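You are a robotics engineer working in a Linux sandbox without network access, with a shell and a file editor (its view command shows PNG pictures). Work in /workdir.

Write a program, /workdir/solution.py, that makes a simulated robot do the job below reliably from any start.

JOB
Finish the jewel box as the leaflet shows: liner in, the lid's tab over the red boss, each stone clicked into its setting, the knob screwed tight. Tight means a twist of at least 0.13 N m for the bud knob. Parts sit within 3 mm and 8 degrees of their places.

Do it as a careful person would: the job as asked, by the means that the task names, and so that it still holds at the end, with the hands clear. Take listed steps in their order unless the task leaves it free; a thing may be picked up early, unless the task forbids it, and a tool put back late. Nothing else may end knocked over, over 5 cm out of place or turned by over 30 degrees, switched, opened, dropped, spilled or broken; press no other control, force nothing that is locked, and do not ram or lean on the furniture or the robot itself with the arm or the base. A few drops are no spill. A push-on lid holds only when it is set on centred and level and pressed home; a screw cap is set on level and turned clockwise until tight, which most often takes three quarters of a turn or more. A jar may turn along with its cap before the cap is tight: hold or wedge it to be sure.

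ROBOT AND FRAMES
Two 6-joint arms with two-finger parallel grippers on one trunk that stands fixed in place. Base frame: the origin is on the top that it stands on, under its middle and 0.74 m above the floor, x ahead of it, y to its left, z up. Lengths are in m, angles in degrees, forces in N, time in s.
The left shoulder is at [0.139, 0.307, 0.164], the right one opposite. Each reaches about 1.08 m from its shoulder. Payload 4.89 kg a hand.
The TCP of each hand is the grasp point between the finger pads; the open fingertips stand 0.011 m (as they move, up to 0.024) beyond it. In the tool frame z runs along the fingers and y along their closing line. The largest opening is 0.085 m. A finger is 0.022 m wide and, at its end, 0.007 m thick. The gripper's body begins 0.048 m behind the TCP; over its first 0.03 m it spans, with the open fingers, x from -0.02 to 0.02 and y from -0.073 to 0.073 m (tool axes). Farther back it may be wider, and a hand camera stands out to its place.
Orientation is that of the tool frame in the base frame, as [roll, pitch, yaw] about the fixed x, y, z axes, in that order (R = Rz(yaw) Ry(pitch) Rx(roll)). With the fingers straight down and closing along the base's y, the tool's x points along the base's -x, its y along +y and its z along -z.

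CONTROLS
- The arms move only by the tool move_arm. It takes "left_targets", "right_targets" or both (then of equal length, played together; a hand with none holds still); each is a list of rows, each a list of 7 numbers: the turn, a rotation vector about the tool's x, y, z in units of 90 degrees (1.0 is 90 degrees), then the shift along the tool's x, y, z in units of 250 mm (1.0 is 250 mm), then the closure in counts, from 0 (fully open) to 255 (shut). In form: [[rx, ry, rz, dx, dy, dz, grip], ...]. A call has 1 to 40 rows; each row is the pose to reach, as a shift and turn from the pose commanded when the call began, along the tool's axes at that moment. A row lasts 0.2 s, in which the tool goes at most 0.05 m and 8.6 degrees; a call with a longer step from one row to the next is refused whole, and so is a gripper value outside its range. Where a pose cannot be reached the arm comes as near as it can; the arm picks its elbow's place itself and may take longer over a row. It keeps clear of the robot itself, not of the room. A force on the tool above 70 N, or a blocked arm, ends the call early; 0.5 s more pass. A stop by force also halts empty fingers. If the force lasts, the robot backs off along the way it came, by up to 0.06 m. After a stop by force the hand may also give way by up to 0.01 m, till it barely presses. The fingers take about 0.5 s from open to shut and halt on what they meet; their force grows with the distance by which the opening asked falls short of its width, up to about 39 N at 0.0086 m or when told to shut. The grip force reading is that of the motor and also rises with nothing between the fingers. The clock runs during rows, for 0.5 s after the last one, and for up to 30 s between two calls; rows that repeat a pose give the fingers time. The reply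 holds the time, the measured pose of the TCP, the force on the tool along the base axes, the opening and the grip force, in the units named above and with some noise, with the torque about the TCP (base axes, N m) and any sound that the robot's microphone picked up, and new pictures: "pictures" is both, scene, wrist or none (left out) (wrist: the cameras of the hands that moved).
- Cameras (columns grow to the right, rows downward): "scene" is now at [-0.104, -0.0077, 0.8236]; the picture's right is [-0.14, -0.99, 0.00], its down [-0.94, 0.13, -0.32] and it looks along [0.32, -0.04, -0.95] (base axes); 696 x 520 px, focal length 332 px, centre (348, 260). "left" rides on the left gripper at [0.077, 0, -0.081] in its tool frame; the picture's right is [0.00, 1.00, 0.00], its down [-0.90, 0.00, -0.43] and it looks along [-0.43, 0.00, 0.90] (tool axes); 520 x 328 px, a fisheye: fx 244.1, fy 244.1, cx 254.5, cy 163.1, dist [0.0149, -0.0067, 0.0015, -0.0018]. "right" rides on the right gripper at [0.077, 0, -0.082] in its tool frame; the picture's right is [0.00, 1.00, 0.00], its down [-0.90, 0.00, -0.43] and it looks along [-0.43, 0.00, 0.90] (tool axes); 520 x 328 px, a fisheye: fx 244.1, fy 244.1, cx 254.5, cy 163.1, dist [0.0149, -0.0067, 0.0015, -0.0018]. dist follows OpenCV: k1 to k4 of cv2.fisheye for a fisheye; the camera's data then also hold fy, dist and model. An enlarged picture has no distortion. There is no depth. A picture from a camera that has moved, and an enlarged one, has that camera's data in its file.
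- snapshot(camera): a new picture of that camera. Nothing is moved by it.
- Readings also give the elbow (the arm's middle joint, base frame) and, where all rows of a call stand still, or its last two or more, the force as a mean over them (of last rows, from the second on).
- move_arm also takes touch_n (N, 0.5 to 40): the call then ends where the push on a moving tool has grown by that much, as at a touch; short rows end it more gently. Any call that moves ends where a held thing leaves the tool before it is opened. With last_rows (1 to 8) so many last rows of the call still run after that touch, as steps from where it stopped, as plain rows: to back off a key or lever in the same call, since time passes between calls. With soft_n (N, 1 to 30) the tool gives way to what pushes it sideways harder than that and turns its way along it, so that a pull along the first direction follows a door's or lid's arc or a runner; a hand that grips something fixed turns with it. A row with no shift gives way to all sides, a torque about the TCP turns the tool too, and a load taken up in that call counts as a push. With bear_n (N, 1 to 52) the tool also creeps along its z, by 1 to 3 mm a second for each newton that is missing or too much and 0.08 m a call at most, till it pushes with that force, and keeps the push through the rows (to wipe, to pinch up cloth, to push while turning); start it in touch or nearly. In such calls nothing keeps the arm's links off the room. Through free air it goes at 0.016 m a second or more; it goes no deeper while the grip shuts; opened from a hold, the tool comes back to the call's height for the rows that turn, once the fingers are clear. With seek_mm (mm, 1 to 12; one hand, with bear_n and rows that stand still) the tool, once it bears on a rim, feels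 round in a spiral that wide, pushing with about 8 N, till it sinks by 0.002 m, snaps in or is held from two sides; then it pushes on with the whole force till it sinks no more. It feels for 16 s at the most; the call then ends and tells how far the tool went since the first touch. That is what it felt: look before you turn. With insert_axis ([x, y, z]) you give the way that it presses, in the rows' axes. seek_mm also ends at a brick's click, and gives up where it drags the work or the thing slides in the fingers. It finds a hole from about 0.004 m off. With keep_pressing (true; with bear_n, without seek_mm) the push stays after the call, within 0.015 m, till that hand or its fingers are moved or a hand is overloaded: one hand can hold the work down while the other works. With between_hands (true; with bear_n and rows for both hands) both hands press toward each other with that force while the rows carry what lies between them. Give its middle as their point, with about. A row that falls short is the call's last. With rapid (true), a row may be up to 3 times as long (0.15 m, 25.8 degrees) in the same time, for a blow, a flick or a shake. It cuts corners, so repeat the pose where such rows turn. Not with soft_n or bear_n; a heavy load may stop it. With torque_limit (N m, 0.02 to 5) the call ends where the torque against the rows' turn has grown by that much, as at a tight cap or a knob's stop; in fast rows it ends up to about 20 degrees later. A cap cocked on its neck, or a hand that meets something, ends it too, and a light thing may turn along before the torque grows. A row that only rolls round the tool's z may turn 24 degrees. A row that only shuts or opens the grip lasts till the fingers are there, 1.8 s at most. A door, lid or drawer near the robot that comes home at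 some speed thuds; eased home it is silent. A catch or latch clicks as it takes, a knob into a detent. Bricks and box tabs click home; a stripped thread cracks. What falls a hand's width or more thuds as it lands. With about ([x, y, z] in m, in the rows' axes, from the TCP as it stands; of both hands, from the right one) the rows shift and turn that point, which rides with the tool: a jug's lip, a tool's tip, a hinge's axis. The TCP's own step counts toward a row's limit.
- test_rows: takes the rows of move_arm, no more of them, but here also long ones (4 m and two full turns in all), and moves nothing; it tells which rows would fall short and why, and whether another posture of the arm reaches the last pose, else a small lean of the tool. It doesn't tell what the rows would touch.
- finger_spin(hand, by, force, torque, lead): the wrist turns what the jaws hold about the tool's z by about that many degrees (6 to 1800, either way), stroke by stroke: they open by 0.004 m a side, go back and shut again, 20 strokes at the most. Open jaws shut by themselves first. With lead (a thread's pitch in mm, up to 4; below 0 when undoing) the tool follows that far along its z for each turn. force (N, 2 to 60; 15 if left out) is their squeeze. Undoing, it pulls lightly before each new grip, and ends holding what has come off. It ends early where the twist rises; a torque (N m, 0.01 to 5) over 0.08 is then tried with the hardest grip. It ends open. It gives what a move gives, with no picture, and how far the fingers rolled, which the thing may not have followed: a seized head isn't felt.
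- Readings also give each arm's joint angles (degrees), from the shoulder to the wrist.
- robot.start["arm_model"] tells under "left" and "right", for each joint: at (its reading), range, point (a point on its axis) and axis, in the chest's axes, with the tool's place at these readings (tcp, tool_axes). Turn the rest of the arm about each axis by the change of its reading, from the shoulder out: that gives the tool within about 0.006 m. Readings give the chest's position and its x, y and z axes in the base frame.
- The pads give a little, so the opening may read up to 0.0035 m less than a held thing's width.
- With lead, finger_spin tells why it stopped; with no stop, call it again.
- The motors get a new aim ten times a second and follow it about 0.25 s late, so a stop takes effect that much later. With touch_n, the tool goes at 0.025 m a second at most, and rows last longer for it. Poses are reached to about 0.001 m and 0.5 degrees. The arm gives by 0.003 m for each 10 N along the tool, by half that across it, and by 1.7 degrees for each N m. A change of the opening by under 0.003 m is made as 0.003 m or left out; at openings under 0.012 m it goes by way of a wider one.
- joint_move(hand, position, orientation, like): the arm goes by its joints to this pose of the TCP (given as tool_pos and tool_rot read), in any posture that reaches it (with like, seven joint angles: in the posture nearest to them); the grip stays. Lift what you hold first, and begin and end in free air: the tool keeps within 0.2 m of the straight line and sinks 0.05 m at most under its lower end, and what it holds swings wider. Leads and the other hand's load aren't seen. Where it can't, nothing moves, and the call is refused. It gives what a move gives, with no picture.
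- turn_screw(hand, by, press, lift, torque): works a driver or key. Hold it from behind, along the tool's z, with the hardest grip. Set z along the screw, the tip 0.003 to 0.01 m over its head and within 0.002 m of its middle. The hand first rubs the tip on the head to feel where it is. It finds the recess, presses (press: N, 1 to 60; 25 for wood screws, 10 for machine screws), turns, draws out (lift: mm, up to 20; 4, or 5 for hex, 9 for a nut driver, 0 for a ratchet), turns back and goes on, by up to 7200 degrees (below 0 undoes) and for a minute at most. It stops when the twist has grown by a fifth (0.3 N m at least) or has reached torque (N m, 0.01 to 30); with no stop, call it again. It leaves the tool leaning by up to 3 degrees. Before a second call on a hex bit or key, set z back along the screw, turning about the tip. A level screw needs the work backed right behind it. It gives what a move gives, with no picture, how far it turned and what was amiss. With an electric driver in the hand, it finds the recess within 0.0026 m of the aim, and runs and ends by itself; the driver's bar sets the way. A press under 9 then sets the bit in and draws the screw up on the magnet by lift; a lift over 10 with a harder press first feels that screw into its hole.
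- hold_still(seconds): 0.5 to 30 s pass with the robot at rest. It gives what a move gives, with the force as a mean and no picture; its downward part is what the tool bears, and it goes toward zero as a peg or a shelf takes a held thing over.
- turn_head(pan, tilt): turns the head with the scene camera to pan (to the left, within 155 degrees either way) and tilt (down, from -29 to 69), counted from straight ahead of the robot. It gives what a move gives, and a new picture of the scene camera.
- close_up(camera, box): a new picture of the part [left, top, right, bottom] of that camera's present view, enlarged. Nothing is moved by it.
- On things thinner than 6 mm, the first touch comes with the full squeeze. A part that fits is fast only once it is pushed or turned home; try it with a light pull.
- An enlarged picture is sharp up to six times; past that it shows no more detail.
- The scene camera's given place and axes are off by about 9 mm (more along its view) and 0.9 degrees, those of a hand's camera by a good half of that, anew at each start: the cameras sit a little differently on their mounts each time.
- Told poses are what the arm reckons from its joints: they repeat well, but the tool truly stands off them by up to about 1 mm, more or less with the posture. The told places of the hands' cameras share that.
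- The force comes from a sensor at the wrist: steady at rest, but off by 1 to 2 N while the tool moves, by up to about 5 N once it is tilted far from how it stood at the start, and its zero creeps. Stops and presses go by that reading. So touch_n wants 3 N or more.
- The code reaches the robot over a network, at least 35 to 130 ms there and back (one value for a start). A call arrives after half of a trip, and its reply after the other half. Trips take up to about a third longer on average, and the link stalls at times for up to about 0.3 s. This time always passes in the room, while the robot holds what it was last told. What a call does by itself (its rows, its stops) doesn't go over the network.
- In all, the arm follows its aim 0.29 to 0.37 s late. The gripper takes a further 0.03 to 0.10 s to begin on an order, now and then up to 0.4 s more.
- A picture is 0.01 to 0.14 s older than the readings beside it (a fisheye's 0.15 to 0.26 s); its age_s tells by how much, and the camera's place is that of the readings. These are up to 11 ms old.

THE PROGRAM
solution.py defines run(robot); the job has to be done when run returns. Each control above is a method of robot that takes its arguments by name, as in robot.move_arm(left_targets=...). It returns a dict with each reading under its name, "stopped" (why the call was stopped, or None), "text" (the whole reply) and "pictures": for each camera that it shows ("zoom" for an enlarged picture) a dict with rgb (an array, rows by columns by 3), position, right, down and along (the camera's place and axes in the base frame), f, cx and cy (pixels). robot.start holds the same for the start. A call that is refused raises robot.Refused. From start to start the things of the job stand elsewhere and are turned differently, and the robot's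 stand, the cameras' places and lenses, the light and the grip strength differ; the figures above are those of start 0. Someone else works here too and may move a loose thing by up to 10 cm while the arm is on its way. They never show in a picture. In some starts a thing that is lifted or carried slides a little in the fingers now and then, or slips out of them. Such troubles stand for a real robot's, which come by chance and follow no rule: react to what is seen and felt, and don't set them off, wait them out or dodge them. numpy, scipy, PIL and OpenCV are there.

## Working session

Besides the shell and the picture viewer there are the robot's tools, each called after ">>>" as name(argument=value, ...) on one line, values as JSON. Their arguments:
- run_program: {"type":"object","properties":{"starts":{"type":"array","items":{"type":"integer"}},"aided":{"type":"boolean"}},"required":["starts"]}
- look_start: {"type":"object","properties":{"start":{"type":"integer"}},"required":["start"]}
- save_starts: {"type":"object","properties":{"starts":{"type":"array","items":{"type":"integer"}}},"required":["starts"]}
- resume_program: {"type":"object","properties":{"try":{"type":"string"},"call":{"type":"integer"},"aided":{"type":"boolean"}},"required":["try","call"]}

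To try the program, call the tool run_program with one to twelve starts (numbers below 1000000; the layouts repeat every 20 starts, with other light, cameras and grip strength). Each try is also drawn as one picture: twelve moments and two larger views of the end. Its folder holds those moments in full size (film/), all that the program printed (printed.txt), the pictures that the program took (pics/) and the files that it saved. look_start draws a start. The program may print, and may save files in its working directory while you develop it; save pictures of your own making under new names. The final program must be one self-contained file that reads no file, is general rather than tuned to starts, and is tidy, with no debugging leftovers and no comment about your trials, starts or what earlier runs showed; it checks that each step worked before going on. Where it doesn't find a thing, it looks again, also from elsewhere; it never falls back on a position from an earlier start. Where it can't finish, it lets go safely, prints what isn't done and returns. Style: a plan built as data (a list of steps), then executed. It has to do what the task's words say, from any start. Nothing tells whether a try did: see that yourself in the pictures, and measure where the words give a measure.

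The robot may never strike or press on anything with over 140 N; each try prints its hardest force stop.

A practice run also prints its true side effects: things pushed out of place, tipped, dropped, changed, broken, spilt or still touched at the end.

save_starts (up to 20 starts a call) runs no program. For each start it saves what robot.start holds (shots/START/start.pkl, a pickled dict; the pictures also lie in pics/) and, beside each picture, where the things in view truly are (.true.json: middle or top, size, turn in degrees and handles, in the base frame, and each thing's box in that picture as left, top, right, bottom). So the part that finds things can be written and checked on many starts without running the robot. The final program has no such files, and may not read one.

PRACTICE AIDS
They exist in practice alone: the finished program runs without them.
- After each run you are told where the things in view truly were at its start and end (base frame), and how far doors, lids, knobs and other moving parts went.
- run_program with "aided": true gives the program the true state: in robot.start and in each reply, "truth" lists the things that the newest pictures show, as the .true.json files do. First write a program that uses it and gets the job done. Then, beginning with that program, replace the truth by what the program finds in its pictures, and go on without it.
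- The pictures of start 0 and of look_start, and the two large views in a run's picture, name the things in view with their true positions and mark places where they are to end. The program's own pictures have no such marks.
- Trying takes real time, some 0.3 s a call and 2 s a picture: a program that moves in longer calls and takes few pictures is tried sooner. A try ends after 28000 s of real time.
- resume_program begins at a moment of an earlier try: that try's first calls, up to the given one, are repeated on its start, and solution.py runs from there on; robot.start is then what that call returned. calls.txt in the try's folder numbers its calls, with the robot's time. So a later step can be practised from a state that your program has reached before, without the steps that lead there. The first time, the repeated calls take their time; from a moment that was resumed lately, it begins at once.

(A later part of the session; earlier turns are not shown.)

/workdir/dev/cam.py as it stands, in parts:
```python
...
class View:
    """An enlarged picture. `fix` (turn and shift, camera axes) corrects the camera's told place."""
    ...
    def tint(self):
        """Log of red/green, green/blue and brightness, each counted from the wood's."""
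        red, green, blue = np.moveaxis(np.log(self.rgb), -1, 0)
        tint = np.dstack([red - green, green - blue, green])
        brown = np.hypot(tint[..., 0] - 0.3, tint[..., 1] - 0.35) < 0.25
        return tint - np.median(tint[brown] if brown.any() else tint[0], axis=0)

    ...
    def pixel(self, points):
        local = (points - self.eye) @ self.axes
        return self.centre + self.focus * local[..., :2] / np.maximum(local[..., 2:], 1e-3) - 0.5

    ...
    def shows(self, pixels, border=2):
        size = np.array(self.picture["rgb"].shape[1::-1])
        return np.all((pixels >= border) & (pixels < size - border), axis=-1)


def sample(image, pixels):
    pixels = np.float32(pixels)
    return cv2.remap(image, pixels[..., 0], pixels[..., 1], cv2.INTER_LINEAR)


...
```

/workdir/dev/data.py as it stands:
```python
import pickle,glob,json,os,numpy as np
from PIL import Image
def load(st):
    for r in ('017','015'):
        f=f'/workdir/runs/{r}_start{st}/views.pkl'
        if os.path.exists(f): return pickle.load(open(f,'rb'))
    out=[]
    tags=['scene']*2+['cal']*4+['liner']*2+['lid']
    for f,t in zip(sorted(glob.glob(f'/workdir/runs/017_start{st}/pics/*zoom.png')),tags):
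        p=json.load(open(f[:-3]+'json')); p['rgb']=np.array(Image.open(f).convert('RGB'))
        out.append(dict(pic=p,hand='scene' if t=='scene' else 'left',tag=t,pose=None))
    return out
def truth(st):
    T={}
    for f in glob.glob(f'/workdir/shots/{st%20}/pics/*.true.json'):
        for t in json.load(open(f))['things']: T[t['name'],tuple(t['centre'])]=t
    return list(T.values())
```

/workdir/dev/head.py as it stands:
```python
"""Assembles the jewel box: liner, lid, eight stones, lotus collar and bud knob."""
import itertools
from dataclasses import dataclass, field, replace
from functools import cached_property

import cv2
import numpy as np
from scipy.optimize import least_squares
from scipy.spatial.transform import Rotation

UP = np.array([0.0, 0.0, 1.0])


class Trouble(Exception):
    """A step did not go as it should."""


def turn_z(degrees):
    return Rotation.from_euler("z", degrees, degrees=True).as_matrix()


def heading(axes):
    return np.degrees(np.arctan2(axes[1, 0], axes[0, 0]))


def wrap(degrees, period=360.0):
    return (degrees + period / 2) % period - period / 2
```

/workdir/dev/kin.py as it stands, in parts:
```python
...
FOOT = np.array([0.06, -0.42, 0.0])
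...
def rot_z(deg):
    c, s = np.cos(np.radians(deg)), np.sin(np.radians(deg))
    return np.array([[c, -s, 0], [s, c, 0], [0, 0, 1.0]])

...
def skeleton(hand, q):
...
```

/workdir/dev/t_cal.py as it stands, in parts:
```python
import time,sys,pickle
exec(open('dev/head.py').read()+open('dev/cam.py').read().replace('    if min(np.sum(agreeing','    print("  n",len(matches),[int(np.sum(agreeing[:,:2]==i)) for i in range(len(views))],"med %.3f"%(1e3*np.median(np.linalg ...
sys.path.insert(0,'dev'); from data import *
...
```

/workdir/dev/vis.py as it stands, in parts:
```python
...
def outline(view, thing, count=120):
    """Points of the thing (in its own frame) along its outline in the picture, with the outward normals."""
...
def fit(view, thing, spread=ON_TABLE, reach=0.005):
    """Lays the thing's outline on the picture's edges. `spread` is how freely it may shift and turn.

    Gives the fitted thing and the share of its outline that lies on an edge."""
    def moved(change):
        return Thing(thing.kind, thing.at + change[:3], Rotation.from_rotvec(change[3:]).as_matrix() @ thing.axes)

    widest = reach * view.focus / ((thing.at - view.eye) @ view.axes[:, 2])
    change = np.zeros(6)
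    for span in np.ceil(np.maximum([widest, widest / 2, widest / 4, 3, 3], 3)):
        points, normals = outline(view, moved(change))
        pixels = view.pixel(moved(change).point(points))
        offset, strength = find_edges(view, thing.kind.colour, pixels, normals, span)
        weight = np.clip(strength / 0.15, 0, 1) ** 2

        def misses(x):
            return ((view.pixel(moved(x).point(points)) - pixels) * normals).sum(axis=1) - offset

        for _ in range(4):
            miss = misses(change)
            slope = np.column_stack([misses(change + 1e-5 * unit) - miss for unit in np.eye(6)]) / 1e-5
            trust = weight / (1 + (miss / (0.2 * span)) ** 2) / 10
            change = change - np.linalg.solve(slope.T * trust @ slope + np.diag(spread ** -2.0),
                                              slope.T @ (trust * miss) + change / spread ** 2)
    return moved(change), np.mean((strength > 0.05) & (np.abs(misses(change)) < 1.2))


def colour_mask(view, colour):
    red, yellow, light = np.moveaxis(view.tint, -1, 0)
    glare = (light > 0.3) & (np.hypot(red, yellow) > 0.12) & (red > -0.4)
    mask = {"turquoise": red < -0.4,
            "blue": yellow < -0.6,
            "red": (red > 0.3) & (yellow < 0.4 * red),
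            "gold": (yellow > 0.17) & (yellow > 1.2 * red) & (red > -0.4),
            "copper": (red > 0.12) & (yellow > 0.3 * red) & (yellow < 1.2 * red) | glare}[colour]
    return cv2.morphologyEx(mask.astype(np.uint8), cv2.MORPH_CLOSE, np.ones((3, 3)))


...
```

View /workdir/tmp/m.png

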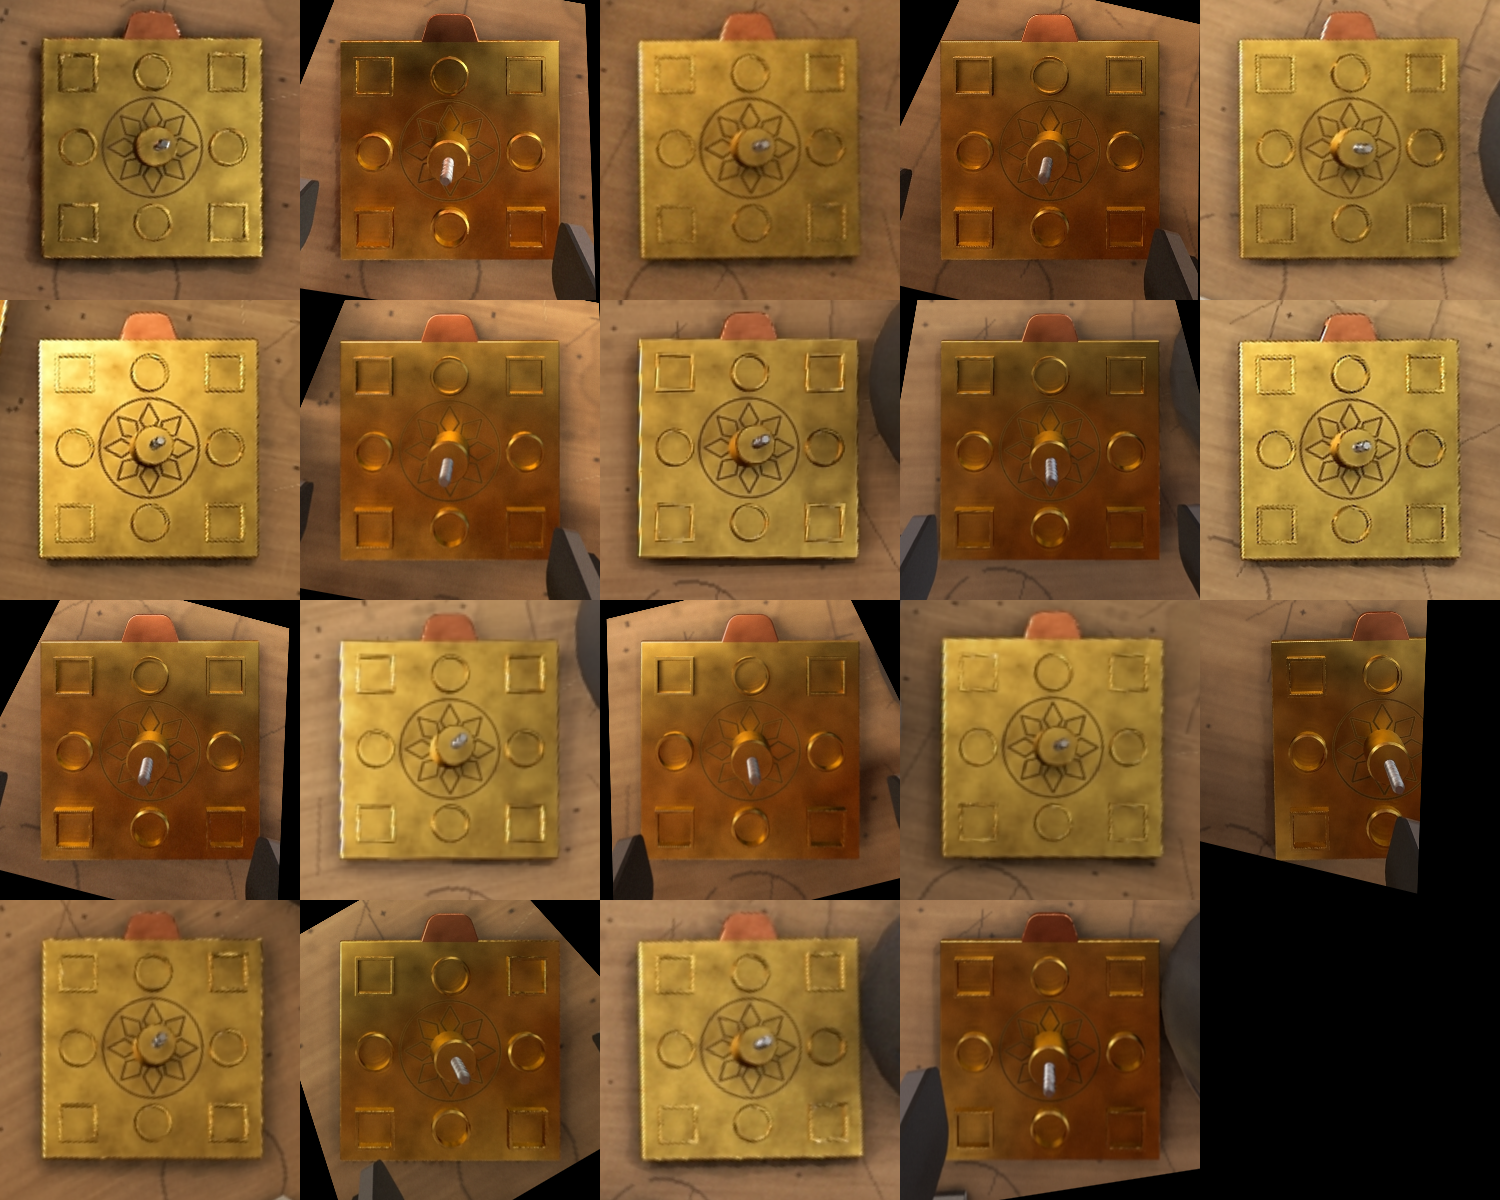

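```bash
cd /workdir; cat dev/e4.py dev/e5.py dev/e6.py; for d in runs/012_start1 runs/013_start1 runs/014_start1; do echo == $d; cut -c1-330 $d/printed.txt | tail -22; done
```

```text
def run(robot):
    b=Bot(robot); h='right'
    print([l for l in robot.start['text'].split('\n') if not l.startswith(('left_','right_','chest','head'))])
    bx=np.array([0.131,0,0])
    for i in range(2):
        b.r=robot.finger_spin(hand=h,by=1800,force=30,torque=0.16,lead=1.0); b.say(h,'spin')
        print([l for l in b.r['text'].split('\n') if not l.startswith(('left_','right_','chest','head'))])
    b.zoom(h,bx+[0,0,0.08],45)
    b.grip(h,255)
    for i in range(4):
        b.send(h,[[0,0,k*2/90,0,0,0,255] for k in range(1,6)]+[[0,0,10/90,0,0,0,255]]*3,'twist',torque_limit=0.25)
    b.grip(h,counts(0.045))
    b.by(h,[0,0,0.06],pictures='both')
    print([t for t in b.r['truth'] if 'jewel' in t['name'] or 'knob' in t['name']])
def run(robot):
    b=Bot(robot)
    out=[]
    def shot(h,box,tag):
        r=robot.close_up(camera=h,box=box) if box else robot.snapshot(camera=h)
        p=r['pictures']['zoom' if box else h]
        out.append(dict(pic=p,hand=h,tag=tag,pose=b.pose(h) if h!='scene' else None,width=b.r.get(h+'_width'),truth=r.get('truth')))
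        return r
    b.park('right')
    h='left'
    b.to(h,[0.35,0.15,0.25],down(180),g=0)
    for yaw,z in ((250,0.12),(160,0.17),(70,0.12),(-20,0.17)):
        b.to(h,[0.21,0.11,z],down(yaw),hold=2); r=shot(h,[110,0,400,240],'cal'); 
    print(list(r.keys()))
    bx=np.array(b.thing('jewel box')['centre'])*[1,1,0]
    b.to(h,bx+[0.02,0,0.14],down(0),hold=2); shot(h,[150,40,360,250],'box')
    b.to(h,bx+[0,0,0.14],down(90),hold=2); shot(h,[150,40,360,250],'box')
    b.to(h,[0.13,-0.2,0.2],down(0),hold=2); shot(h,None,'wide'); shot(h,[110,0,400,240],'wide')
    c=np.array(b.thing('velvet liner')['centre'])*[1,1,0]; y=b.thing('velvet liner')['yaw']
    b.to(h,c+[0,0,0.1],down(y),hold=2); shot(h,[150,40,360,250],'liner')
    b.to(h,c+[0,0,0.1],down(y-80),hold=2); shot(h,[150,40,360,250],'liner')
    c=np.array(b.thing('jewel box lid')['centre'])*[1,1,0]; y=b.thing('jewel box lid')['yaw']-90
    b.to(h,c+[0,0,0.09],down(y),hold=2); shot(h,[150,40,360,250],'lid'); shot(h,[180,50,330,200],'lid')
    b.to(h,c+[0,0.0,0.09],down(y+70),hold=2); shot(h,[150,40,360,250],'lid')
    b.to(h,[0.2,-0.1,0.17],down(0))
    if abs(bx[1])<0.01:
        b.go(h,[0.066,0,0.16],g=255)
        b.go(h,[0.066,0,0.10],touch_n=3,tag='bracket',hold=2); shot(h,[180,120,330,270],'bracket')
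        b.go(h,[0.066,0,0.16])
    b.go(h,[0.25,0.05,0.2],down(45),g=0)
    b.go(h,[0.4,0.2,0.25],down(120))
    b.park('left')
    shot('scene',[180,200,360,380],'scene');shot('scene',[310,200,510,390],'scene')
    b.unpark('right'); h='right'
    for yaw,z in ((110,0.12),(200,0.17),(290,0.12),(380,0.17)):
        b.to(h,[0.16,0.17,z],down(yaw),hold=2); shot(h,[110,0,400,240],'cal'); shot(h,None,'wide')
    for name in ('square turquoise stone','round coral stone','lotus collar','bud knob'):
        c=np.array(b.thing(name)['centre'])*[1,1,0]
        if name[0] in 'lb' and (c[0]<0.03 or c[1]>0.26): continue
        for yaw,lean,z in ((360,0,0.06),(290,0,0.06),(360,-30,0.055)):
            b.to(h,c+[0,0,z],down(yaw,lean),hold=2); r=b.zoom(h,c+[0,0,0.01],42)
            out.append(dict(pic=r['pictures']['zoom'],hand=h,tag=name,pose=b.pose(h),width=b.r.get(h+'_width'),truth=r.get('truth')))
        b.by(h,[0,0,0.06])
    import pickle; pickle.dump(out,open('views.pkl','wb'))
def run(robot):
    b=Bot(robot); h='right'
    b.park('left')
    b.to(h,[0.2,0.0,0.13],down(0))
    rng=np.random.default_rng(0)
    T=[np.array([0.176,0.0,0.11])+rng.uniform(-1,1,3)*s for s in [0.02]*6+[0.002]*6]
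    R=down(0)
    def err(p):
        P,Q=b.pose(h); return np.round((P-p)*1e3,1), np.degrees(Rotation.from_matrix(Q@R.T).as_rotvec()).round(1)
    def mv(p0,R0,p,n=1,**kw):
        rv=Rotation.from_matrix(R0.T@R).as_rotvec()
        b.r=robot.move_arm(right_targets=[list(rv*k/n/(np.pi/2))+list(R0.T@(p-p0)*k/n/0.25)+[0] for k in range(1,n+1)],**kw)
    p0,R0=b.pose(h); mv(p0,R0,T[0],3); p0=T[0]
    for p in T:
        mv(p0,R,p,2); print('tracked',np.round((p-p0)*1e3,1),*err(p)); p0=p
    for p in T:
        p0,R0=b.pose(h); mv(p0,R0,p,2); print('measured',np.round((p-p0)*1e3,1),*err(p))
    for p in T[:6]:
        p0,R0=b.pose(h); mv(p0,R0,p,12); print('slow',np.round((p-p0)*1e3,1),*err(p))
    p0,R0=b.pose(h); mv(p0,R0,T[0]+[0,0,0.03],3); p0=T[0]+[0,0,0.03]; print('up',*err(p0))
    for i in range(6):
        p=p0-[0,0,0.005]; mv(p0,R,p,1); print('down tracked',*err(p)); p0=p
    for i in range(3):
        b.r=robot.hold_still(seconds=1); print('still',*err(p))
    for i in range(3):
        mv(p,R,p,1); print('zero',*err(p))
== runs/012_start1
 l 136.8  [0.2496, 0.0506, 0.2005] [179.8, 0.4, 45.2] F [0.0, -0.5, 0.0] M [0.06, -0.03, 0.02] w 0.0848 0.0 
 l 139.4  [0.3997, 0.1998, 0.2512] [179.9, 0.0, 120.1] F [0.1, -0.4, 0.2] M [0.05, 0.02, 0.02] w 0.0848 0.0 
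jm l 141.2  [0.4431, 0.2162, 0.4086] [179.9, 0.3, 170.1] F [0.4, -0.1, -0.6] M [0.01, 0.03, 0.01] w 0.0848 0.0 
jm l 143.7  [0.3268, 0.7615, 0.4084] [-179.7, -0.1, -110.0] F [0.6, -0.2, -0.1] M [0.03, 0.09, 0.01] w 0.0848 0.0 
jm l 146.1  [-0.1721, 0.7083, 0.4982] [-179.7, 0.1, -30.1] F [0.8, 0.3, 0.3] M [-0.04, 0.12, 0.0] w 0.0848 0.0 
jm r 148.7  [0.3272, -0.7613, 0.4086] [-180.0, 0.0, 110.2] F [-0.4, -0.6, -0.2] M [0.08, -0.06, 0.0] w 0.0852 0.0 
jm r 151.1  [0.4488, -0.2151, 0.3407] [-179.7, -0.1, -170.0] F [0.9, -0.1, 0.2] M [0.03, 0.13, 0.01] w 0.0852 0.1 
 r 154.8  [0.2508, 0.1003, 0.1515] [-179.9, 0.4, -89.9] F [0.9, 0.2, -0.2] M [-0.02, 0.13, 0.01] w 0.0852 0.0 
 r 156.7  [0.0804, 0.2511, 0.109] [-179.8, -0.4, -90.0] F [0.5, -0.2, 0.3] M [0.03, 0.06, 0.0] w 0.0452 0.0 
 r 158.6  [0.0809, 0.2514, 0.0613] [179.6, 0.4, -90.0] F [1.1, -0.4, 0.3] M [0.06, 0.16, 0.01] w 0.0452 0.0 
 r 159.7  [0.081, 0.2518, 0.0255] [-179.9, -0.1, -90.0] F [0.6, -0.1, 0.8] M [0.01, 0.08, 0.01] w 0.0452 0.0 
grip r 161.0  [0.0809, 0.2518, 0.0256] [-179.9, -0.1, -90.0] F [0.5, -0.2, 0.7] M [0.05, 0.09, 0.02] w 0.0 35.9 
 r 162.3  [0.0807, 0.2512, 0.1112] [-179.9, -0.1, -90.0] F [0.7, 0.3, -0.4] M [-0.04, 0.1, -0.01] w 0.0 36.3 
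 r 165.1  [0.1401, 0.1205, 0.1198] [-179.9, -0.1, -160.0] F [0.4, 0.0, -0.2] M [-0.02, 0.07, 0.01] w 0.0 36.2 
 r 168.2  [0.1307, -0.0002, 0.1197] [179.8, -0.4, 109.9] F [0.6, 0.3, 0.7] M [-0.05, 0.1, 0.01] w 0.0 36.1 
 r 169.1  [0.1307, -0.0003, 0.1068] [-179.9, 0.1, 110.0] F [0.5, 0.1, 0.4] M [0.0, 0.06, 0.02] w 0.0 35.3 
knob r 170.5 TOUCH [0.1307, -0.0003, 0.0975] [-179.9, 0.1, 110.0] F [0.6, 0.4, 1.1] M [-0.03, 0.07, 0.01] w 0.0 34.4 
bear r 172.1  [0.1307, -0.0003, 0.0975] [-179.9, 0.0, 110.0] F [0.0, -1.2, 6.1] M [-0.05, 0.1, 0.02] w 0.0 34.5 
== runs/013_start1
 r 159.9  [0.0996, 0.2411, 0.1097] [-180.0, -0.1, -70.1] F [-0.1, -0.2, 0.5] M [0.03, -0.01, 0.02] w 0.0852 0.1 
 r 160.9  [0.1335, 0.2828, 0.1099] [-180.0, 0.1, -62.3] F [0.5, -0.4, 0.2] M [0.05, 0.06, 0.0] w 0.0452 0.1 
 r 162.0  [0.1335, 0.2824, 0.061] [-179.9, 0.2, -61.8] F [1.4, -0.1, 0.3] M [0.01, 0.19, 0.01] w 0.0452 0.0 
 r 163.1  [0.1344, 0.2833, 0.0257] [180.0, 0.1, -61.8] F [0.0, -0.1, 0.2] M [-0.01, -0.01, 0.02] w 0.0452 0.0 
grip r 164.4  [0.1344, 0.2833, 0.0257] [180.0, 0.1, -61.8] F [0.3, 0.3, -0.2] M [-0.05, 0.03, 0.02] w 0.0256 44.3 
 r 165.7  [0.1344, 0.2834, 0.1108] [-180.0, 0.0, -61.8] F [0.2, 0.2, -1.0] M [-0.03, 0.03, 0.0] w 0.0256 45.2 
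 r 169.0  [0.1397, 0.1202, 0.1207] [-179.6, -0.3, -159.9] F [0.4, 0.5, -0.6] M [-0.07, 0.07, 0.0] w 0.0256 44.7 
 r 172.1  [0.1302, 0.0004, 0.1186] [179.7, -0.5, 109.8] F [0.6, 0.9, -0.2] M [-0.14, 0.11, 0.0] w 0.0256 44.9 
 r 172.9  [0.1313, -0.0007, 0.1072] [-180.0, 0.0, 109.9] F [0.7, 0.4, -0.3] M [-0.06, 0.09, 0.03] w 0.0256 44.7 
knob r 174.5 TOUCH [0.131, -0.0005, 0.0963] [-180.0, 0.0, 109.9] F [0.2, 0.4, -2.8] M [-0.03, 0.02, 0.02] w 0.0256 44.7 
bear r 176.0  [0.1309, 0.0, 0.0964] [-180.0, 0.0, 109.9] F [-0.4, -1.1, 2.7] M [-0.04, 0.03, 0.02] w 0.0256 44.9 
spin r 203.4  [0.1311, -0.0008, 0.0944] [-179.8, -0.2, 110.1] F [0.8, 0.3, -0.4] M [-0.04, 0.1, 0.01] w 0.0384 0.0 {'fingers rolled': 360.0, 'strokes': 3}
spin r 266.4  [0.1309, -0.0002, 0.0916] [179.6, 0.4, 89.8] F [0.7, 0.1, -0.3] M [-0.01, 0.1, 0.0] w 0.0384 0.0 {'fingers rolled': 920.0, 'strokes': 6}
== runs/014_start1
['time: 266.4', 'fingers rolled: 920.0', 'strokes: 6']
spin r 336.2 the twist at the wrist rose to the torque asked for [0.1309, -0.0005, 0.0886] [-179.9, 0.4, 147.3] F [0.7, 0.3, -0.2] M [-0.05, 0.11, 0.0] w 0.038 0.0 {'fingers rolled': 846.0, 'strokes': 7}
['time: 336.2', 'fingers rolled: 846.0', 'strokes: 7', 'stopped: the twist at the wrist rose to the torque asked for']
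spin r 348.1 the twist at the wrist rose to the torque asked for [0.1311, -0.0006, 0.0886] [-180.0, 0.3, 141.1] F [-0.1, 0.0, -0.4] M [-0.02, -0.03, -0.01] w 0.0376 0.1 {'fingers rolled': 1.0, 'strokes': 2}
['time: 348.1', 'fingers rolled: 1.0', 'strokes: 2', 'stopped: the twist at the wrist rose to the torque asked for']
grip r 349.4  [0.131, -0.0007, 0.0888] [-179.9, 0.3, 141.1] F [0.8, 0.4, -0.1] M [-0.1, -0.01, -0.08] w 0.0252 44.7 
twist r 350.6 stopped in row 4 (right hand): the torque grew by the amount asked; the commanded pose is now the measured one [0.1311, -0.0007, 0.0888] [-180.0, 0.3, 138.5] F [0.8, 0.8, 0.6] M [0.04, 0.11, -0.31] w 0.0252 45.1 
twist r 351.8 stopped in row 3 (right hand): the torque grew by the amount asked; the commanded pose is now the measured one [0.1311, -0.0008, 0.0887] [179.9, 0.3, 136.3] F [0.6, 0.6, 0.3] M [0.07, -0.03, -0.04] w 0.0252 44.6 
twist r 352.9 stopped in row 3 (right hand): the torque grew by the amount asked; the commanded pose is now the measured one [0.131, -0.0008, 0.0887] [179.9, 0.2, 134.6] F [0.2, 0.1, 0.2] M [0.1, 0.0, -0.07] w 0.0252 45.0 
twist r 354.0 stopped in row 3 (right hand): the torque grew by the amount asked; the commanded pose is now the measured one [0.131, -0.0008, 0.0887] [179.9, 0.2, 133.1] F [0.3, -0.2, 0.4] M [0.0, 0.05, -0.1] w 0.0256 44.6 
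grip r 355.2  [0.131, -0.0008, 0.0886] [179.9, 0.2, 133.6] F [0.0, 0.3, -0.2] M [-0.05, -0.01, 0.0] w 0.0448 0.0 
 r 356.3  [0.131, -0.0009, 0.1488] [179.9, 0.2, 133.6] F [0.6, 0.7, -0.6] M [-0.1, 0.1, -0.03] w 0.0448 0.1 
[{'name': 'jewel box lid', 'centre': [0.139, 0.0, 0.054], 'size': [0.132, 0.148, 0.04], 'yaw': 90.0, 'tilt': 0, 'foot_top_z': [0.034, 0.074]}, {'name': 'bud knob', 'centre': [0.131, 0.0, 0.079], 'size': [0.026, 0.026, 0.028], 'yaw': -115.0, 'tilt': 0, 'foot_top_z': [0.065, 0.093]}, {'name': 'jewel box', 'centre': [0.132, 0.0, 0.
```

```bash
cd /workdir; python3 - <<'E'
import pickle,sys
sys.path.insert(0,'dev')
s=pickle.load(open('shots/0/start.pkl','rb'))
m=s['arm_model']['right']
print([(j['range']) for j in (m['joints'] if isinstance(m,dict) and 'joints' in m else m)] if 1 else m)
from data import *
print({(v['tag'],v['pic']['f'],v['pic']['rgb'].shape) for v in load(5)})
E
grep -rh "in reach\|fall short" runs/00[3-6]*/printed.txt | cut -c1-260 | sort | uniq -c | sort -rn | head -5; grep -rh "snap" runs/0*/printed.txt | cut -c1-300 | head -3
```

```text
      2 TEST right [0.131, 0, 0.05] {'stopped': None, 'text': 'every row is in reach', 'every row is in reach': '', 'truth': [{'name': 'velvet liner', 'centre': [0.193, -0.253, 0.013], 'size': [0.119, 0.119, 0.026], 'yaw': 77.0, 'tilt': 0, 'foot_top_z': [0.0, 0.026]},
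      1 TEST right [0.095, 0.307, 0.01] {'stopped': None, 'text': 'right hand would fall short: row 1 (row 1: the arm would meet the other arm; short by 0.216 m and 0.0 degrees; no clear posture reaches the last pose from here)', 'right hand would fall short': 'row 1 
      1 TEST right [0.0, -0.26, 0.03] {'stopped': None, 'text': "right hand would fall short: row 1 (row 1: the arm would meet the robot's body; short by 0.079 m and 0.0 degrees; no clear posture reaches the last pose from here; it does with the tool turned by [-15.0,
stone l 81.0 TOUCH [0.1758, 0.0454, 0.0735] [-179.9, 0.1, 0.0] F [-0.2, -0.2, -2.6] M [0.08, -0.07, 0.03] w 0.018 44.9 {'heard': 'snap'}Traceback (most recent call last):
  File "<stdin>", line 5, in <module>
TypeError: string indices must be integers, not 'str'
```

```bash
cd /workdir; python3 - <<'E'
import pickle,sys
sys.path.insert(0,'dev')
s=pickle.load(open('shots/0/start.pkl','rb'))
m=s['arm_model']['right']
print(str(m)[:1500])
from data import *
print({(v['tag'],v['pic']['f'],v['pic']['rgb'].shape) for v in load(5)})
exec(open('dev/kin.py').read())
for q in ([-150,-15,80,65,90,0],[10,-15,80,65,90,0],[10,-10,100,90,90,0]):
    k=skeleton('right',q); print(k['tcp'],Rotation.from_matrix(k['axes'][0]).as_euler('xyz',degrees=True), rot_z(-q[0])@(k['tcp'][0]-FOOT))
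import numpy as np
print([ (pickle.load(open(f'shots/{i}/start.pkl','rb'))['right_tool_pos'],pickle.load(open(f'shots/{i}/start.pkl','rb'))['left_tool_pos']) for i in range(0,20,3)])
E
```

```text
{'at': [40.58, 7.31, 0.0, 86.89, 94.17, 89.97, 40.57], 'range': [[-170.0, 170.0], [-95.0, 112.0], [0.0, 0.0], [2.0, 164.0], [-66.0, 273.0], [-170.0, 170.0], [-175.0, 175.0]], 'point': [[0.06, -0.42, 0.0], [-0.0298, -0.3152, 0.0], [-0.0298, -0.3152, 0.0], [0.0965, -0.3795, 0.4216], [0.3935, -0.1252, 0.3929], [0.3109, -0.0288, 0.3929], [0.3867, 0.0363, 0.2928]], 'axis': [[0.0, 0.0, 1.0], [-0.6504, 0.7596, 0.0], [0.0, 0.0, 0.0], [-0.6504, 0.7596, 0.0], [0.6504, -0.7596, 0.0], [-0.7596, -0.6504, 0.0005], [-0.0007, 0.0, -1.0]], 'slides': [False, False, False, False, False, False, False], 'tcp': [0.3866, 0.0363, 0.1508], 'tool_axes': [[-1.0, -0.0001, 0.0007], [-0.0001, 1.0, 0.0], [-0.0007, 0.0, -1.0]]}
{('scene', 779.4, (520, 696, 3)), ('cal', 318.7, (520, 520, 3)), ('liner', 517.0, (520, 520, 3)), ('lid', 517.0, (520, 520, 3)), ('box', 517.0, (520, 520, 3)), ('scene', 740.1, (520, 696, 3)), ('round lapis stone', 517.0, (520, 520, 3)), ('square turquoise stone', 517.0, (520, 520, 3)), ('round coral stone', 517.0, (520, 520, 3)), ('lotus collar', 517.0, (520, 520, 3))}
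[[-0.17201654 -0.70868468  0.49818483]] [180.   0.  30.] [0.34527456 0.134      0.49818483]
[[ 0.37676021 -0.22807946  0.49818483]] [-180.    0. -170.] [0.34527456 0.134      0.49818483]
[[ 0.44857728 -0.21541618  0.3405433 ]] [-180.    0. -170.] [0.41819952 0.134      0.3405433 ]
[([0.3866, 0.0361, 0.3146], [0.44, 0.5222, 0.2876]), ([0.5594, -0.0431, 0.2814], [0.441, 0.428, 0.3316]), ([0.5434, -0.1391, 0.3236], [0.5221, 0.3247, 0.3419]), ([0.472, 0.0441, 0.29], [0.5491, 0.5682, 0.2866]), ([0.5329, -0.175, 0.2425], [0.5444, 0.3256, 0.2919]), ([0.5493, -0.1158, 0.2724], [0.5186, 0.3233, 0.2501]), ([0.4745, 0.0097, 0.3345], [0.4502, 0.6318, 0.2986])]
```

```bash
cd /workdir; mkdir -p dev/old; cp dev/shapes.py dev/vis.py dev/cam.py dev/old/
cat > dev/shapes.py <<'E'
# ---------------------------------------------------------------- the things

def solid(profile, corner=None):
    """Points on a convex body given by (half width, height) rings: round, or square with that corner radius."""
    angles = np.radians(np.arange(0, 360, 7.5) + 3.75)
    ring = np.column_stack([np.cos(angles), np.sin(angles)])
    if corner is None:
        return np.vstack([np.c_[ring * half, np.full(len(ring), z)] for half, z in profile])
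    return np.vstack([np.c_[np.sign(ring) * (half - corner) + ring * corner, np.full(len(ring), z)]
                      for half, z in profile])


@dataclass(frozen=True, eq=False)
class Kind:
    """Measures count from the middle of the underside; x runs toward the boss or tab, or along the ridge."""
    name: str
    colour: str
    body: np.ndarray    # points of the convex body that gives its outline
    blocks: tuple       # the room that it takes up, as blocks of (x, half width, corner radius, top)
    repeats: float      # the turn after which it looks the same; 0 for a round thing
    grip: float = 0.0   # its width between the pads
    tips: float = 0.0   # the height of the fingertips when it is gripped

    @property
    def half(self):
        return self.body[:, 0].max()

    @property
    def large(self):
        return self.half > 0.03


DOME = solid([(0.0089, 0.0005), (0.0089, 0.0106), (0.008, 0.0123), (0.0062, 0.0135), (0.001, 0.015)])
CUSHION = solid([(0.008, 0), (0.00885, 0.001), (0.00885, 0.0126), (0.0077, 0.0138)], 0.002)
BUD = solid([(0.011, 0), (0.0129, 0.0025), (0.0129, 0.0125), (0.0102, 0.0178), (0.0025, 0.028)])

BOX = Kind("box", "gold", solid([(0.0636, 0), (0.0636, 0.0396)], 0.002), ((0, 0.065, 0, 0.04),), 360)
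LINER = Kind("liner", "red", solid([(0.0589, 0.003), (0.0589, 0.0052)], 0.001),
             ((0, 0.06, 0, 0.026),), 180, 0.016, 0.01)
LID = Kind("lid", "gold", solid([(0.0659, 0.0056), (0.0659, 0.0085)], 0.0005),
           ((0, 0.066, 0, 0.011), (0.066, 0.016, 0, 0.009), (0, 0.012, 0.012, 0.04)), 360, 0.024, 0.014)
TURQUOISE = Kind("turquoise stone", "turquoise", CUSHION, ((0, 0.009, 0, 0.015),), 90, 0.018, 0.005)
CORAL = Kind("coral stone", "red", DOME, ((0, 0.009, 0.009, 0.015),), 0, 0.018, 0.005)
LAPIS = Kind("lapis stone", "blue", DOME, ((0, 0.009, 0.009, 0.015),), 0, 0.018, 0.005)
COLLAR = Kind("lotus collar", "copper", solid([(0.0167, 0), (0.0171, 0.0065), (0.008, 0.008)]),
              ((0, 0.017, 0.017, 0.008),), 0, 0.034, 0.0015)
KNOB = Kind("bud knob", "gold", BUD, ((0, 0.013, 0.013, 0.028),), 0, 0.026, 0.002)


@dataclass(eq=False)
class Thing:
    """A thing of some kind, or a bare frame, and where it is."""
    kind: Kind
    at: np.ndarray
    axes: np.ndarray
    clarity: float = 0.0    # the share of its outline that a picture showed

    @property
    def yaw(self):
        return np.degrees(np.arctan2(self.axes[1, 0], self.axes[0, 0]))

    def point(self, local):
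        return self.at + np.asarray(local) @ self.axes.T

    def local(self, points):
        return (points - self.at) @ self.axes

    def turned(self, degrees):
        return replace(self, axes=self.axes @ turn_z(degrees))

    def seen_from(self, frame):
        return replace(self, at=frame.local(self.at), axes=frame.axes.T @ self.axes)

    def carried_by(self, frame):
        return replace(self, at=frame.point(self.at), axes=frame.axes @ self.axes)

    def gap(self, points):
        """How far these points are from it, or from the space under it."""
        local, gaps = self.local(points), []
        for x, half, corner, top in self.kind.blocks:
            beyond = np.maximum(np.abs(local[..., :2] - [x, 0]) - half + corner, 0)
            aside = np.maximum(np.linalg.norm(beyond, axis=-1) - corner, 0)
            gaps.append(np.hypot(aside, np.maximum(local[..., 2] - top, 0)))
        return np.min(gaps, axis=0)


E
python3 - <<'E'
s=open('dev/vis.py').read()
a=s.index('def colour_mask')
s=s[:a].replace('''    return moved(change), np.mean((strength > 0.05) & (np.abs(misses(change)) < 1.2))''','''    return replace(moved(change), clarity=np.mean((strength > 0.05) & (np.abs(misses(change)) < 1.2)))''').replace('''`spread` is how freely it may shift and turn.

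    Gives the fitted thing and the share of its outline that lies on an edge."""''','''`spread` is how freely it may shift and turn."""''')
s+='''def colour_mask(tint, colour):
    red, yellow, light = np.moveaxis(tint, -1, 0)
    glare = (light > 0.3) & (np.hypot(red, yellow) > 0.12) & (red > -0.4)
    return {"turquoise": red < -0.4,
            "blue": yellow < -0.6,
            "red": (red > 0.3) & (yellow < 0.4 * red),
            "gold": (yellow > 0.17) & (yellow > 1.2 * red) & (red > -0.4),
            "copper": (red > 0.12) & (yellow > 0.3 * red) & (yellow < 1.2 * red) | glare}[colour]


def patch(view, thing, xs, ys, zs):
    """The tints on a flat grid of the thing's own points."""
    points = np.stack(np.meshgrid(xs, ys, zs, indexing="ij"), axis=-1).squeeze()
    return sample(view.tint, view.pixel(thing.point(points)))


def shows_tab(view, lid):
    tab, *beside = (np.median(patch(view, lid, np.linspace(0.071, 0.078, 5), y + np.linspace(-0.008, 0.008, 9),
                                    0.0075)[..., 0]) for y in (0, -0.03, 0.03))
    return tab - max(beside) - 0.1


def shows_boss(view, box):
    tints = patch(view, box, 0.067, np.linspace(-0.005, 0.005, 9), np.linspace(0.01, 0.03, 9))
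    return colour_mask(tints, "red").mean() - 0.15


def shows_ridge(view, liner):
    light = patch(view, liner, np.linspace(-0.04, 0.04, 41), np.linspace(-0.04, 0.04, 41), 0.02)[..., 2]
    return np.abs(np.diff(light.mean(axis=0))).sum() - np.abs(np.diff(light.mean(axis=1))).sum()


def facing(view, thing, shows_mark):
    """The square thing, turned so that its x lies on the mark; None if no mark shows."""
    best = max((thing.turned(quarter) for quarter in QUARTERS), key=lambda turned: shows_mark(view, turned))
    return best if shows_mark(view, best) > 0 else None


def guesses(view, kind, z):
    """A rough place for each patch of the kind's colour that has about its size, if it stands at height z."""
    closing = np.ones((7, 7) if kind is LINER else (3, 3))
    mask = cv2.morphologyEx(colour_mask(view.tint, kind.colour).astype(np.uint8), cv2.MORPH_CLOSE, closing)
    for blob in cv2.findContours(mask, cv2.RETR_LIST, cv2.CHAIN_APPROX_NONE)[0]:
        hull = cv2.convexHull(blob)[:, 0]
        if len(hull) < 4 or cv2.contourArea(blob, oriented=True) > 0:
            continue
        level = z + kind.body[:, 2].max() * (1 if kind.repeats else 0.5)
        (x, y), _, angle = cv2.minAreaRect(np.float32(view.level(hull, level)[:, :2] * 1000))
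        thing = Thing(kind, np.array([x / 1000, y / 1000, z]), turn_z(angle))
        drawn = cv2.convexHull(np.float32(view.pixel(thing.point(kind.body))))
        if 0.65 < cv2.contourArea(hull) / cv2.contourArea(drawn) < 1.5:
            yield thing


def on_wood(view, thing):
    angles = np.radians(np.arange(0, 360, 5))
    ring = np.column_stack([np.cos(angles), np.sin(angles), 0 * angles]) * (1.45 * thing.kind.half + 0.008)
    return sample(view.wood, view.pixel(thing.point(ring))[None]).mean() > 0.3


def spot(view, kind, z=0.0):
    """All things of this kind that the picture shows standing at height z."""
    for guess in guesses(view, kind, z):
        thing = max((fit(view, guess.turned(turn), reach=0.003 + 0.08 * kind.half)
                     for turn in ((0, 30, 60) if kind is TURQUOISE else (0,))), key=lambda fitted: fitted.clarity)
        if thing.clarity < (0.25 if kind.large else 0.45) or z == 0 and not on_wood(view, thing):
            continue
        if kind is BOX and facing(view, replace(guess, at=view.level(view.pixel(guess.point([0, 0, 0.0396])), 0.0085) * [1, 1, 0]), shows_tab):
            continue
        if kind in (LID, LINER):
            thing = facing(view, thing, shows_tab if kind is LID else shows_ridge)
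        if thing:
            yield thing


'''
open('dev/vis.py','w').write(s)
s=open('dev/head.py').read()
s=s.replace('''def heading(axes):
    return np.degrees(np.arctan2(axes[1, 0], axes[0, 0]))


''','').replace("dataclass, field, replace","dataclass, replace").replace('''1.0])
''','''1.0])
QUARTERS = (0, 90, -90, 180)
''',1)
open('dev/head.py','w').write(s)
E
cat > dev/t_spot.py <<'E'
import time,sys,pickle,collections
exec(''.join(open(f'dev/{n}.py').read() for n in ('head','cam','shapes','vis')))
sys.path.insert(0,'dev'); from data import *
F=pickle.load(open('tmp/fix.pkl','rb'))
K={'square turquoise stone':TURQUOISE,'round coral stone':CORAL,'round lapis stone':LAPIS,'lotus collar':COLLAR,'bud knob':KNOB,'velvet liner':LINER,'jewel box lid':LID,'jewel box':BOX}
def true_thing(t):
    k=K[t['name']]; yaw=t['yaw']-(90 if k in(LID,BOX) else 0); at=np.array(t['centre'])*[1,1,0]
    if k is LID: at=at-turn_z(yaw)@[0.008,0,0]
    return Thing(k,at,turn_z(yaw))
def draw(view,thing,size=260,pad=1.25):
    pts,n=outline(view,thing,60); uv=view.pixel(thing.point(pts))
    c=(uv.min(0)+uv.max(0))/2; r=(uv.max(0)-uv.min(0)).max()/2*pad; s=size/(2*r)
    M=np.array([[s,0,size/2-s*c[0]],[0,s,size/2-s*c[1]]])
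    im=cv2.warpAffine(view.picture['rgb'],M,(size,size),flags=cv2.INTER_CUBIC)
    for p in uv@M[:,:2].T+M[:,2]: cv2.circle(im,(int(p[0]*16),int(p[1]*16)),12,(255,255,255),-1,cv2.LINE_AA,4)
    return im
def sheet(ims,cols,f='tmp/m.png'):
    ims=ims+[0*ims[0]]*(-len(ims)%cols)
    Image.fromarray(np.vstack([np.hstack(ims[i:i+cols]) for i in range(0,len(ims),cols)])).save(f)
def allviews(tags=None):
    for st in range(2,12):
        T=[true_thing(t) for t in truth(st) if t['name'] in K]
        if not any(t.kind is BOX for t in T): T.append(Thing(BOX,np.array([0.131,{2:0,7:0}.get(st,-0.05),0]),np.eye(3)))
        for v in load(st):
            if 'dist' in v['pic'] or (tags and v['tag'] not in tags): continue
            h=v['hand']; fx=F[st,'left']['scene'] if h=='scene' else F[st,h][h]
            yield st,v['tag'],View(h,v['pic'],fx),T
if __name__=='__main__':
  R=collections.defaultdict(list); bad=[]; t0=time.time(); n=0
  for st,tag,view,T in allviews():
    n+=1
    for k in K.values():
        S=list(spot(view,k))
        for s in S:
            d=min([(np.linalg.norm((s.at-t.at)[:2]),i) for i,t in enumerate(T) if t.kind is k])
            ok=d[0]<0.007
            mark={LID:shows_tab,LINER:shows_ridge,BOX:lambda v,t:max(shows_boss(v,t.turned(q)) for q in QUARTERS)}.get(k,lambda v,t:0)(view,s)
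            R[k.name,view.camera=='scene',ok].append((s.clarity,mark,d[0]*1e3,abs(wrap(s.yaw-T[d[1]].yaw,90 if k is BOX else k.repeats or 1e-3))))
            if not ok: bad.append(draw(view,s,150,2)); print('false',st,tag,k.name,s.at.round(3),round(s.clarity,2),round(mark,2))
        for t in T:
            uv=view.pixel(t.point(k.body))
            if t.kind is k and view.shows(uv).all() and (view.camera=='scene' or uv[:,1].max()<385) and not any(np.linalg.norm(s.at-t.at)<0.007 for s in S):
                print('miss',st,tag,k.name); bad.append(draw(view,t,150,2))
  print((time.time()-t0)/n)
  for k in sorted(R):
    v=np.array(R[k]); print(k,len(v),v.min(0).round(2).tolist(),v.max(0).round(2).tolist())
  sheet(bad,10)
E
python3 dev/t_spot.py
```

```text
false 2 scene coral stone [ 0.1    0.315 -0.   ] 0.99 0
false 2 cal lid [ 0.123  0.01  -0.   ] 0.39 0.11
false 3 scene coral stone [ 0.065 -0.072  0.   ] 0.57 0
false 4 scene turquoise stone [0.167 0.304 0.   ] 0.83 0
false 4 cal lid [ 0.123 -0.049  0.   ] 0.31 0.05
false 4 cal coral stone [0.142 0.062 0.   ] 0.49 0
false 4 cal lid [ 0.121 -0.042 -0.   ] 0.31 0.04
false 5 cal lid [0.128 0.012 0.   ] 0.49 0.01
miss 5 cal box
false 5 cal lid [0.123 0.01  0.   ] 0.31 0.0
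false 5 cal bud knob [ 0.094 -0.148 -0.   ] 0.46 0
miss 6 cal lotus collar
false 6 cal lid [ 0.119 -0.041  0.   ] 0.42 0.26
false 7 cal turquoise stone [ 0.241  0.045 -0.   ] 0.49 0
false 7 cal lid [ 0.127  0.016 -0.   ] 0.41 0.02
miss 7 cal box
miss 10 scene lotus collar
false 11 cal lid [ 0.121 -0.042  0.   ] 0.32 0.24
0.09496709383451021
('box', False, np.True_) 22 [0.4, -0.15, 0.38, 0.0] [0.93, 0.85, 4.08, 1.31]
('box', True, np.True_) 20 [0.31, -0.15, 1.98, 0.0] [0.78, 0.11, 5.29, 3.59]
('bud knob', False, np.False_) 1 [0.46, 0.0, 445.62, 0.0] [0.46, 0.0, 445.62, 0.0]
('bud knob', False, np.True_) 3 [0.71, 0.0, 0.71, 0.0] [0.88, 0.0, 1.54, 0.0]
('bud knob', True, np.True_) 10 [0.89, 0.0, 0.44, 0.0] [1.0, 0.0, 3.18, 0.0]
('coral stone', False, np.False_) 1 [0.49, 0.0, 83.19, 0.0] [0.49, 0.0, 83.19, 0.0]
('coral stone', False, np.True_) 37 [0.62, 0.0, 0.22, 0.0] [1.0, 0.0, 3.76, 0.0]
('coral stone', True, np.False_) 2 [0.57, 0.0, 125.67, 0.0] [0.99, 0.0, 266.55, 0.0]
('coral stone', True, np.True_) 28 [0.53, 0.0, 0.56, 0.0] [1.0, 0.0, 2.95, 0.0]
('lapis stone', False, np.True_) 25 [0.62, 0.0, 0.19, 0.0] [1.0, 0.0, 1.45, 0.0]
('lapis stone', True, np.True_) 22 [1.0, 0.0, 0.29, 0.0] [1.0, 0.0, 3.55, 0.0]
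('lid', False, np.False_) 8 [0.31, 0.0, 192.03, 1.93] [0.49, 0.26, 278.88, 20.9]
('lid', False, np.True_) 30 [0.41, 0.15, 0.23, 0.01] [0.88, 0.65, 2.24, 0.76]
('lid', True, np.True_) 11 [0.45, 0.13, 0.04, 0.07] [0.82, 0.2, 4.37, 1.29]
('liner', False, np.True_) 56 [0.5, 1.18, 0.3, 0.02] [0.98, 4.75, 2.19, 0.65]
('liner', True, np.True_) 12 [0.81, 1.04, 0.66, 0.02] [1.0, 4.25, 2.09, 0.59]
('lotus collar', False, np.True_) 21 [0.49, 0.0, 0.17, 0.0] [1.0, 0.0, 2.41, 0.0]
('lotus collar', True, np.True_) 16 [0.52, 0.0, 0.78, 0.0] [0.94, 0.0, 2.83, 0.0]
('turquoise stone', False, np.False_) 1 [0.49, 0.0, 16.35, 7.68] [0.49, 0.0, 16.35, 7.68]
('turquoise stone', False, np.True_) 87 [0.54, 0.0, 0.29, 0.01] [1.0, 0.0, 2.98, 6.69]
('turquoise stone', True, np.False_) 1 [0.83, 0.0, 148.14, 25.01] [0.83, 0.0, 148.14, 25.01]
('turquoise stone', True, np.True_) 63 [0.55, 0.0, 0.62, 0.02] [1.0, 0.0, 4.47, 9.81]
```

View /workdir/tmp/m.png

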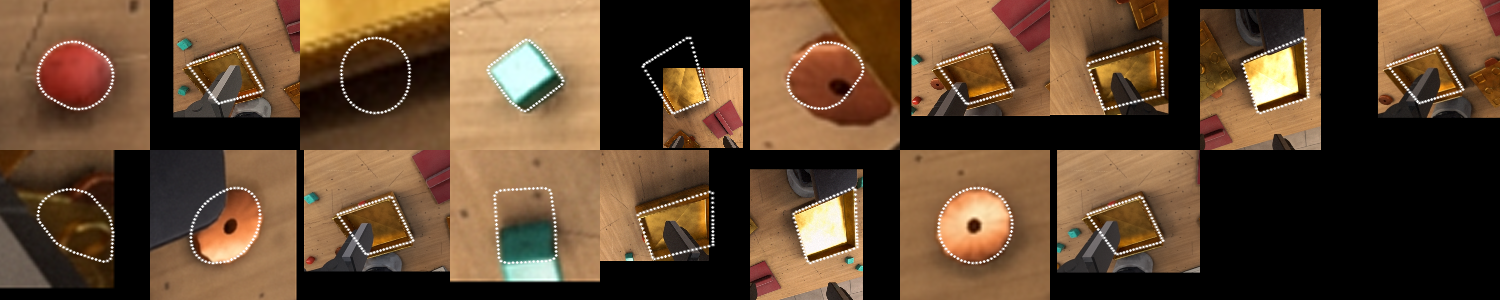

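```bash
cd /workdir; python3 - <<'E'
s=open('dev/vis.py').read()
a=s.index("        if kind is BOX and facing"); b=s.index("        if kind in (LID, LINER)")
open('dev/vis.py','w').write(s[:a]+s[b:])
E
cat > dev/t_x.py <<'E'
exec(open('dev/t_spot.py').read().split("if __name__")[0])
ims=[]
for st,tag,view,T in allviews():
    B=list(spot(view,BOX)); L=list(spot(view,LID))
    for b in B:
        for l in L:
            if np.linalg.norm(b.at-l.at)<0.05:
                t=min(T,key=lambda t:np.linalg.norm(t.at-b.at)); print(st,tag,t.kind.name,round(b.clarity,2),round(l.clarity,2),round(shows_tab(view,l),2))
    if tag=='scene':
        t=[t for t in T if t.kind is COLLAR]
        if t and view.shows(view.pixel(t[0].at),20):
            u,v=view.pixel(t[0].at).astype(int); c=np.s_[v-20:v+20,u-20:u+20]
            m=np.uint8(colour_mask(view.tint,'copper')[c]*255)
            ims+=[cv2.resize(x,(120,120),interpolation=0) for x in (view.picture['rgb'][c],np.dstack([m]*3))]
            if st==10: print(view.tint[v-6,u-16:u+16:2].round(2).T)
sheet(ims,12)
E
python3 dev/t_x.py
```

```text
2 scene lid 0.55 0.61 0.17
2 cal lid 0.31 0.61 0.59
2 cal box 0.68 0.39 0.11
3 scene lid 0.57 0.62 0.17
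3 cal lid 0.29 0.78 0.6
4 scene lid 0.59 0.67 0.19
4 cal lid 0.3 0.78 0.57
4 cal box 0.57 0.31 0.04
5 scene lid 0.72 0.5 0.13
5 cal box 0.42 0.49 0.01
5 cal lid 0.45 0.77 0.19
5 cal lid 0.41 0.84 0.51
5 cal box 0.55 0.31 0.0
6 scene lid 0.58 0.52 0.15
6 cal lid 0.31 0.77 0.65
6 cal box 0.54 0.42 0.26
7 scene lid 0.71 0.82 0.19
8 scene lid 0.49 0.75 0.2
8 cal lid 0.27 0.75 0.56
9 scene lid 0.57 0.52 0.18
9 cal lid 0.36 0.48 0.18
9 cal lid 0.33 0.83 0.51
[[ 0.03  0.11  0.15  0.07  0.05  0.   -0.08 -0.14 -0.18 -0.18 -0.17 -0.16
  -0.15 -0.08  0.06  0.11]
 [ 0.01  0.07  0.07 -0.02 -0.02 -0.04 -0.1  -0.14 -0.17 -0.17 -0.16 -0.15
  -0.14 -0.11 -0.    0.05]
 [-0.07 -0.12  0.11  0.43  0.46  0.49  0.59  0.64  0.69  0.7   0.68  0.68
   0.66  0.57  0.15 -0.27]]
10 scene lid 0.68 0.62 0.19
[[ 0.07  0.16  0.1   0.03  0.   -0.05 -0.12 -0.17 -0.19 -0.2  -0.19 -0.18
  -0.17 -0.15 -0.07  0.06]
 [ 0.03  0.1   0.01 -0.03 -0.05 -0.09 -0.13 -0.16 -0.18 -0.18 -0.17 -0.16
  -0.16 -0.15 -0.11 -0.  ]
 [-0.05  0.05  0.38  0.53  0.55  0.6   0.68  0.72  0.75  0.76  0.74  0.73
   0.73  0.71  0.6   0.17]]
10 lid lid 0.35 0.63 0.21
11 scene lid 0.72 0.57 0.18
11 cal lid 0.28 0.76 0.59
11 cal box 0.65 0.32 0.24
11 lid lid 0.37 0.78 0.4
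```

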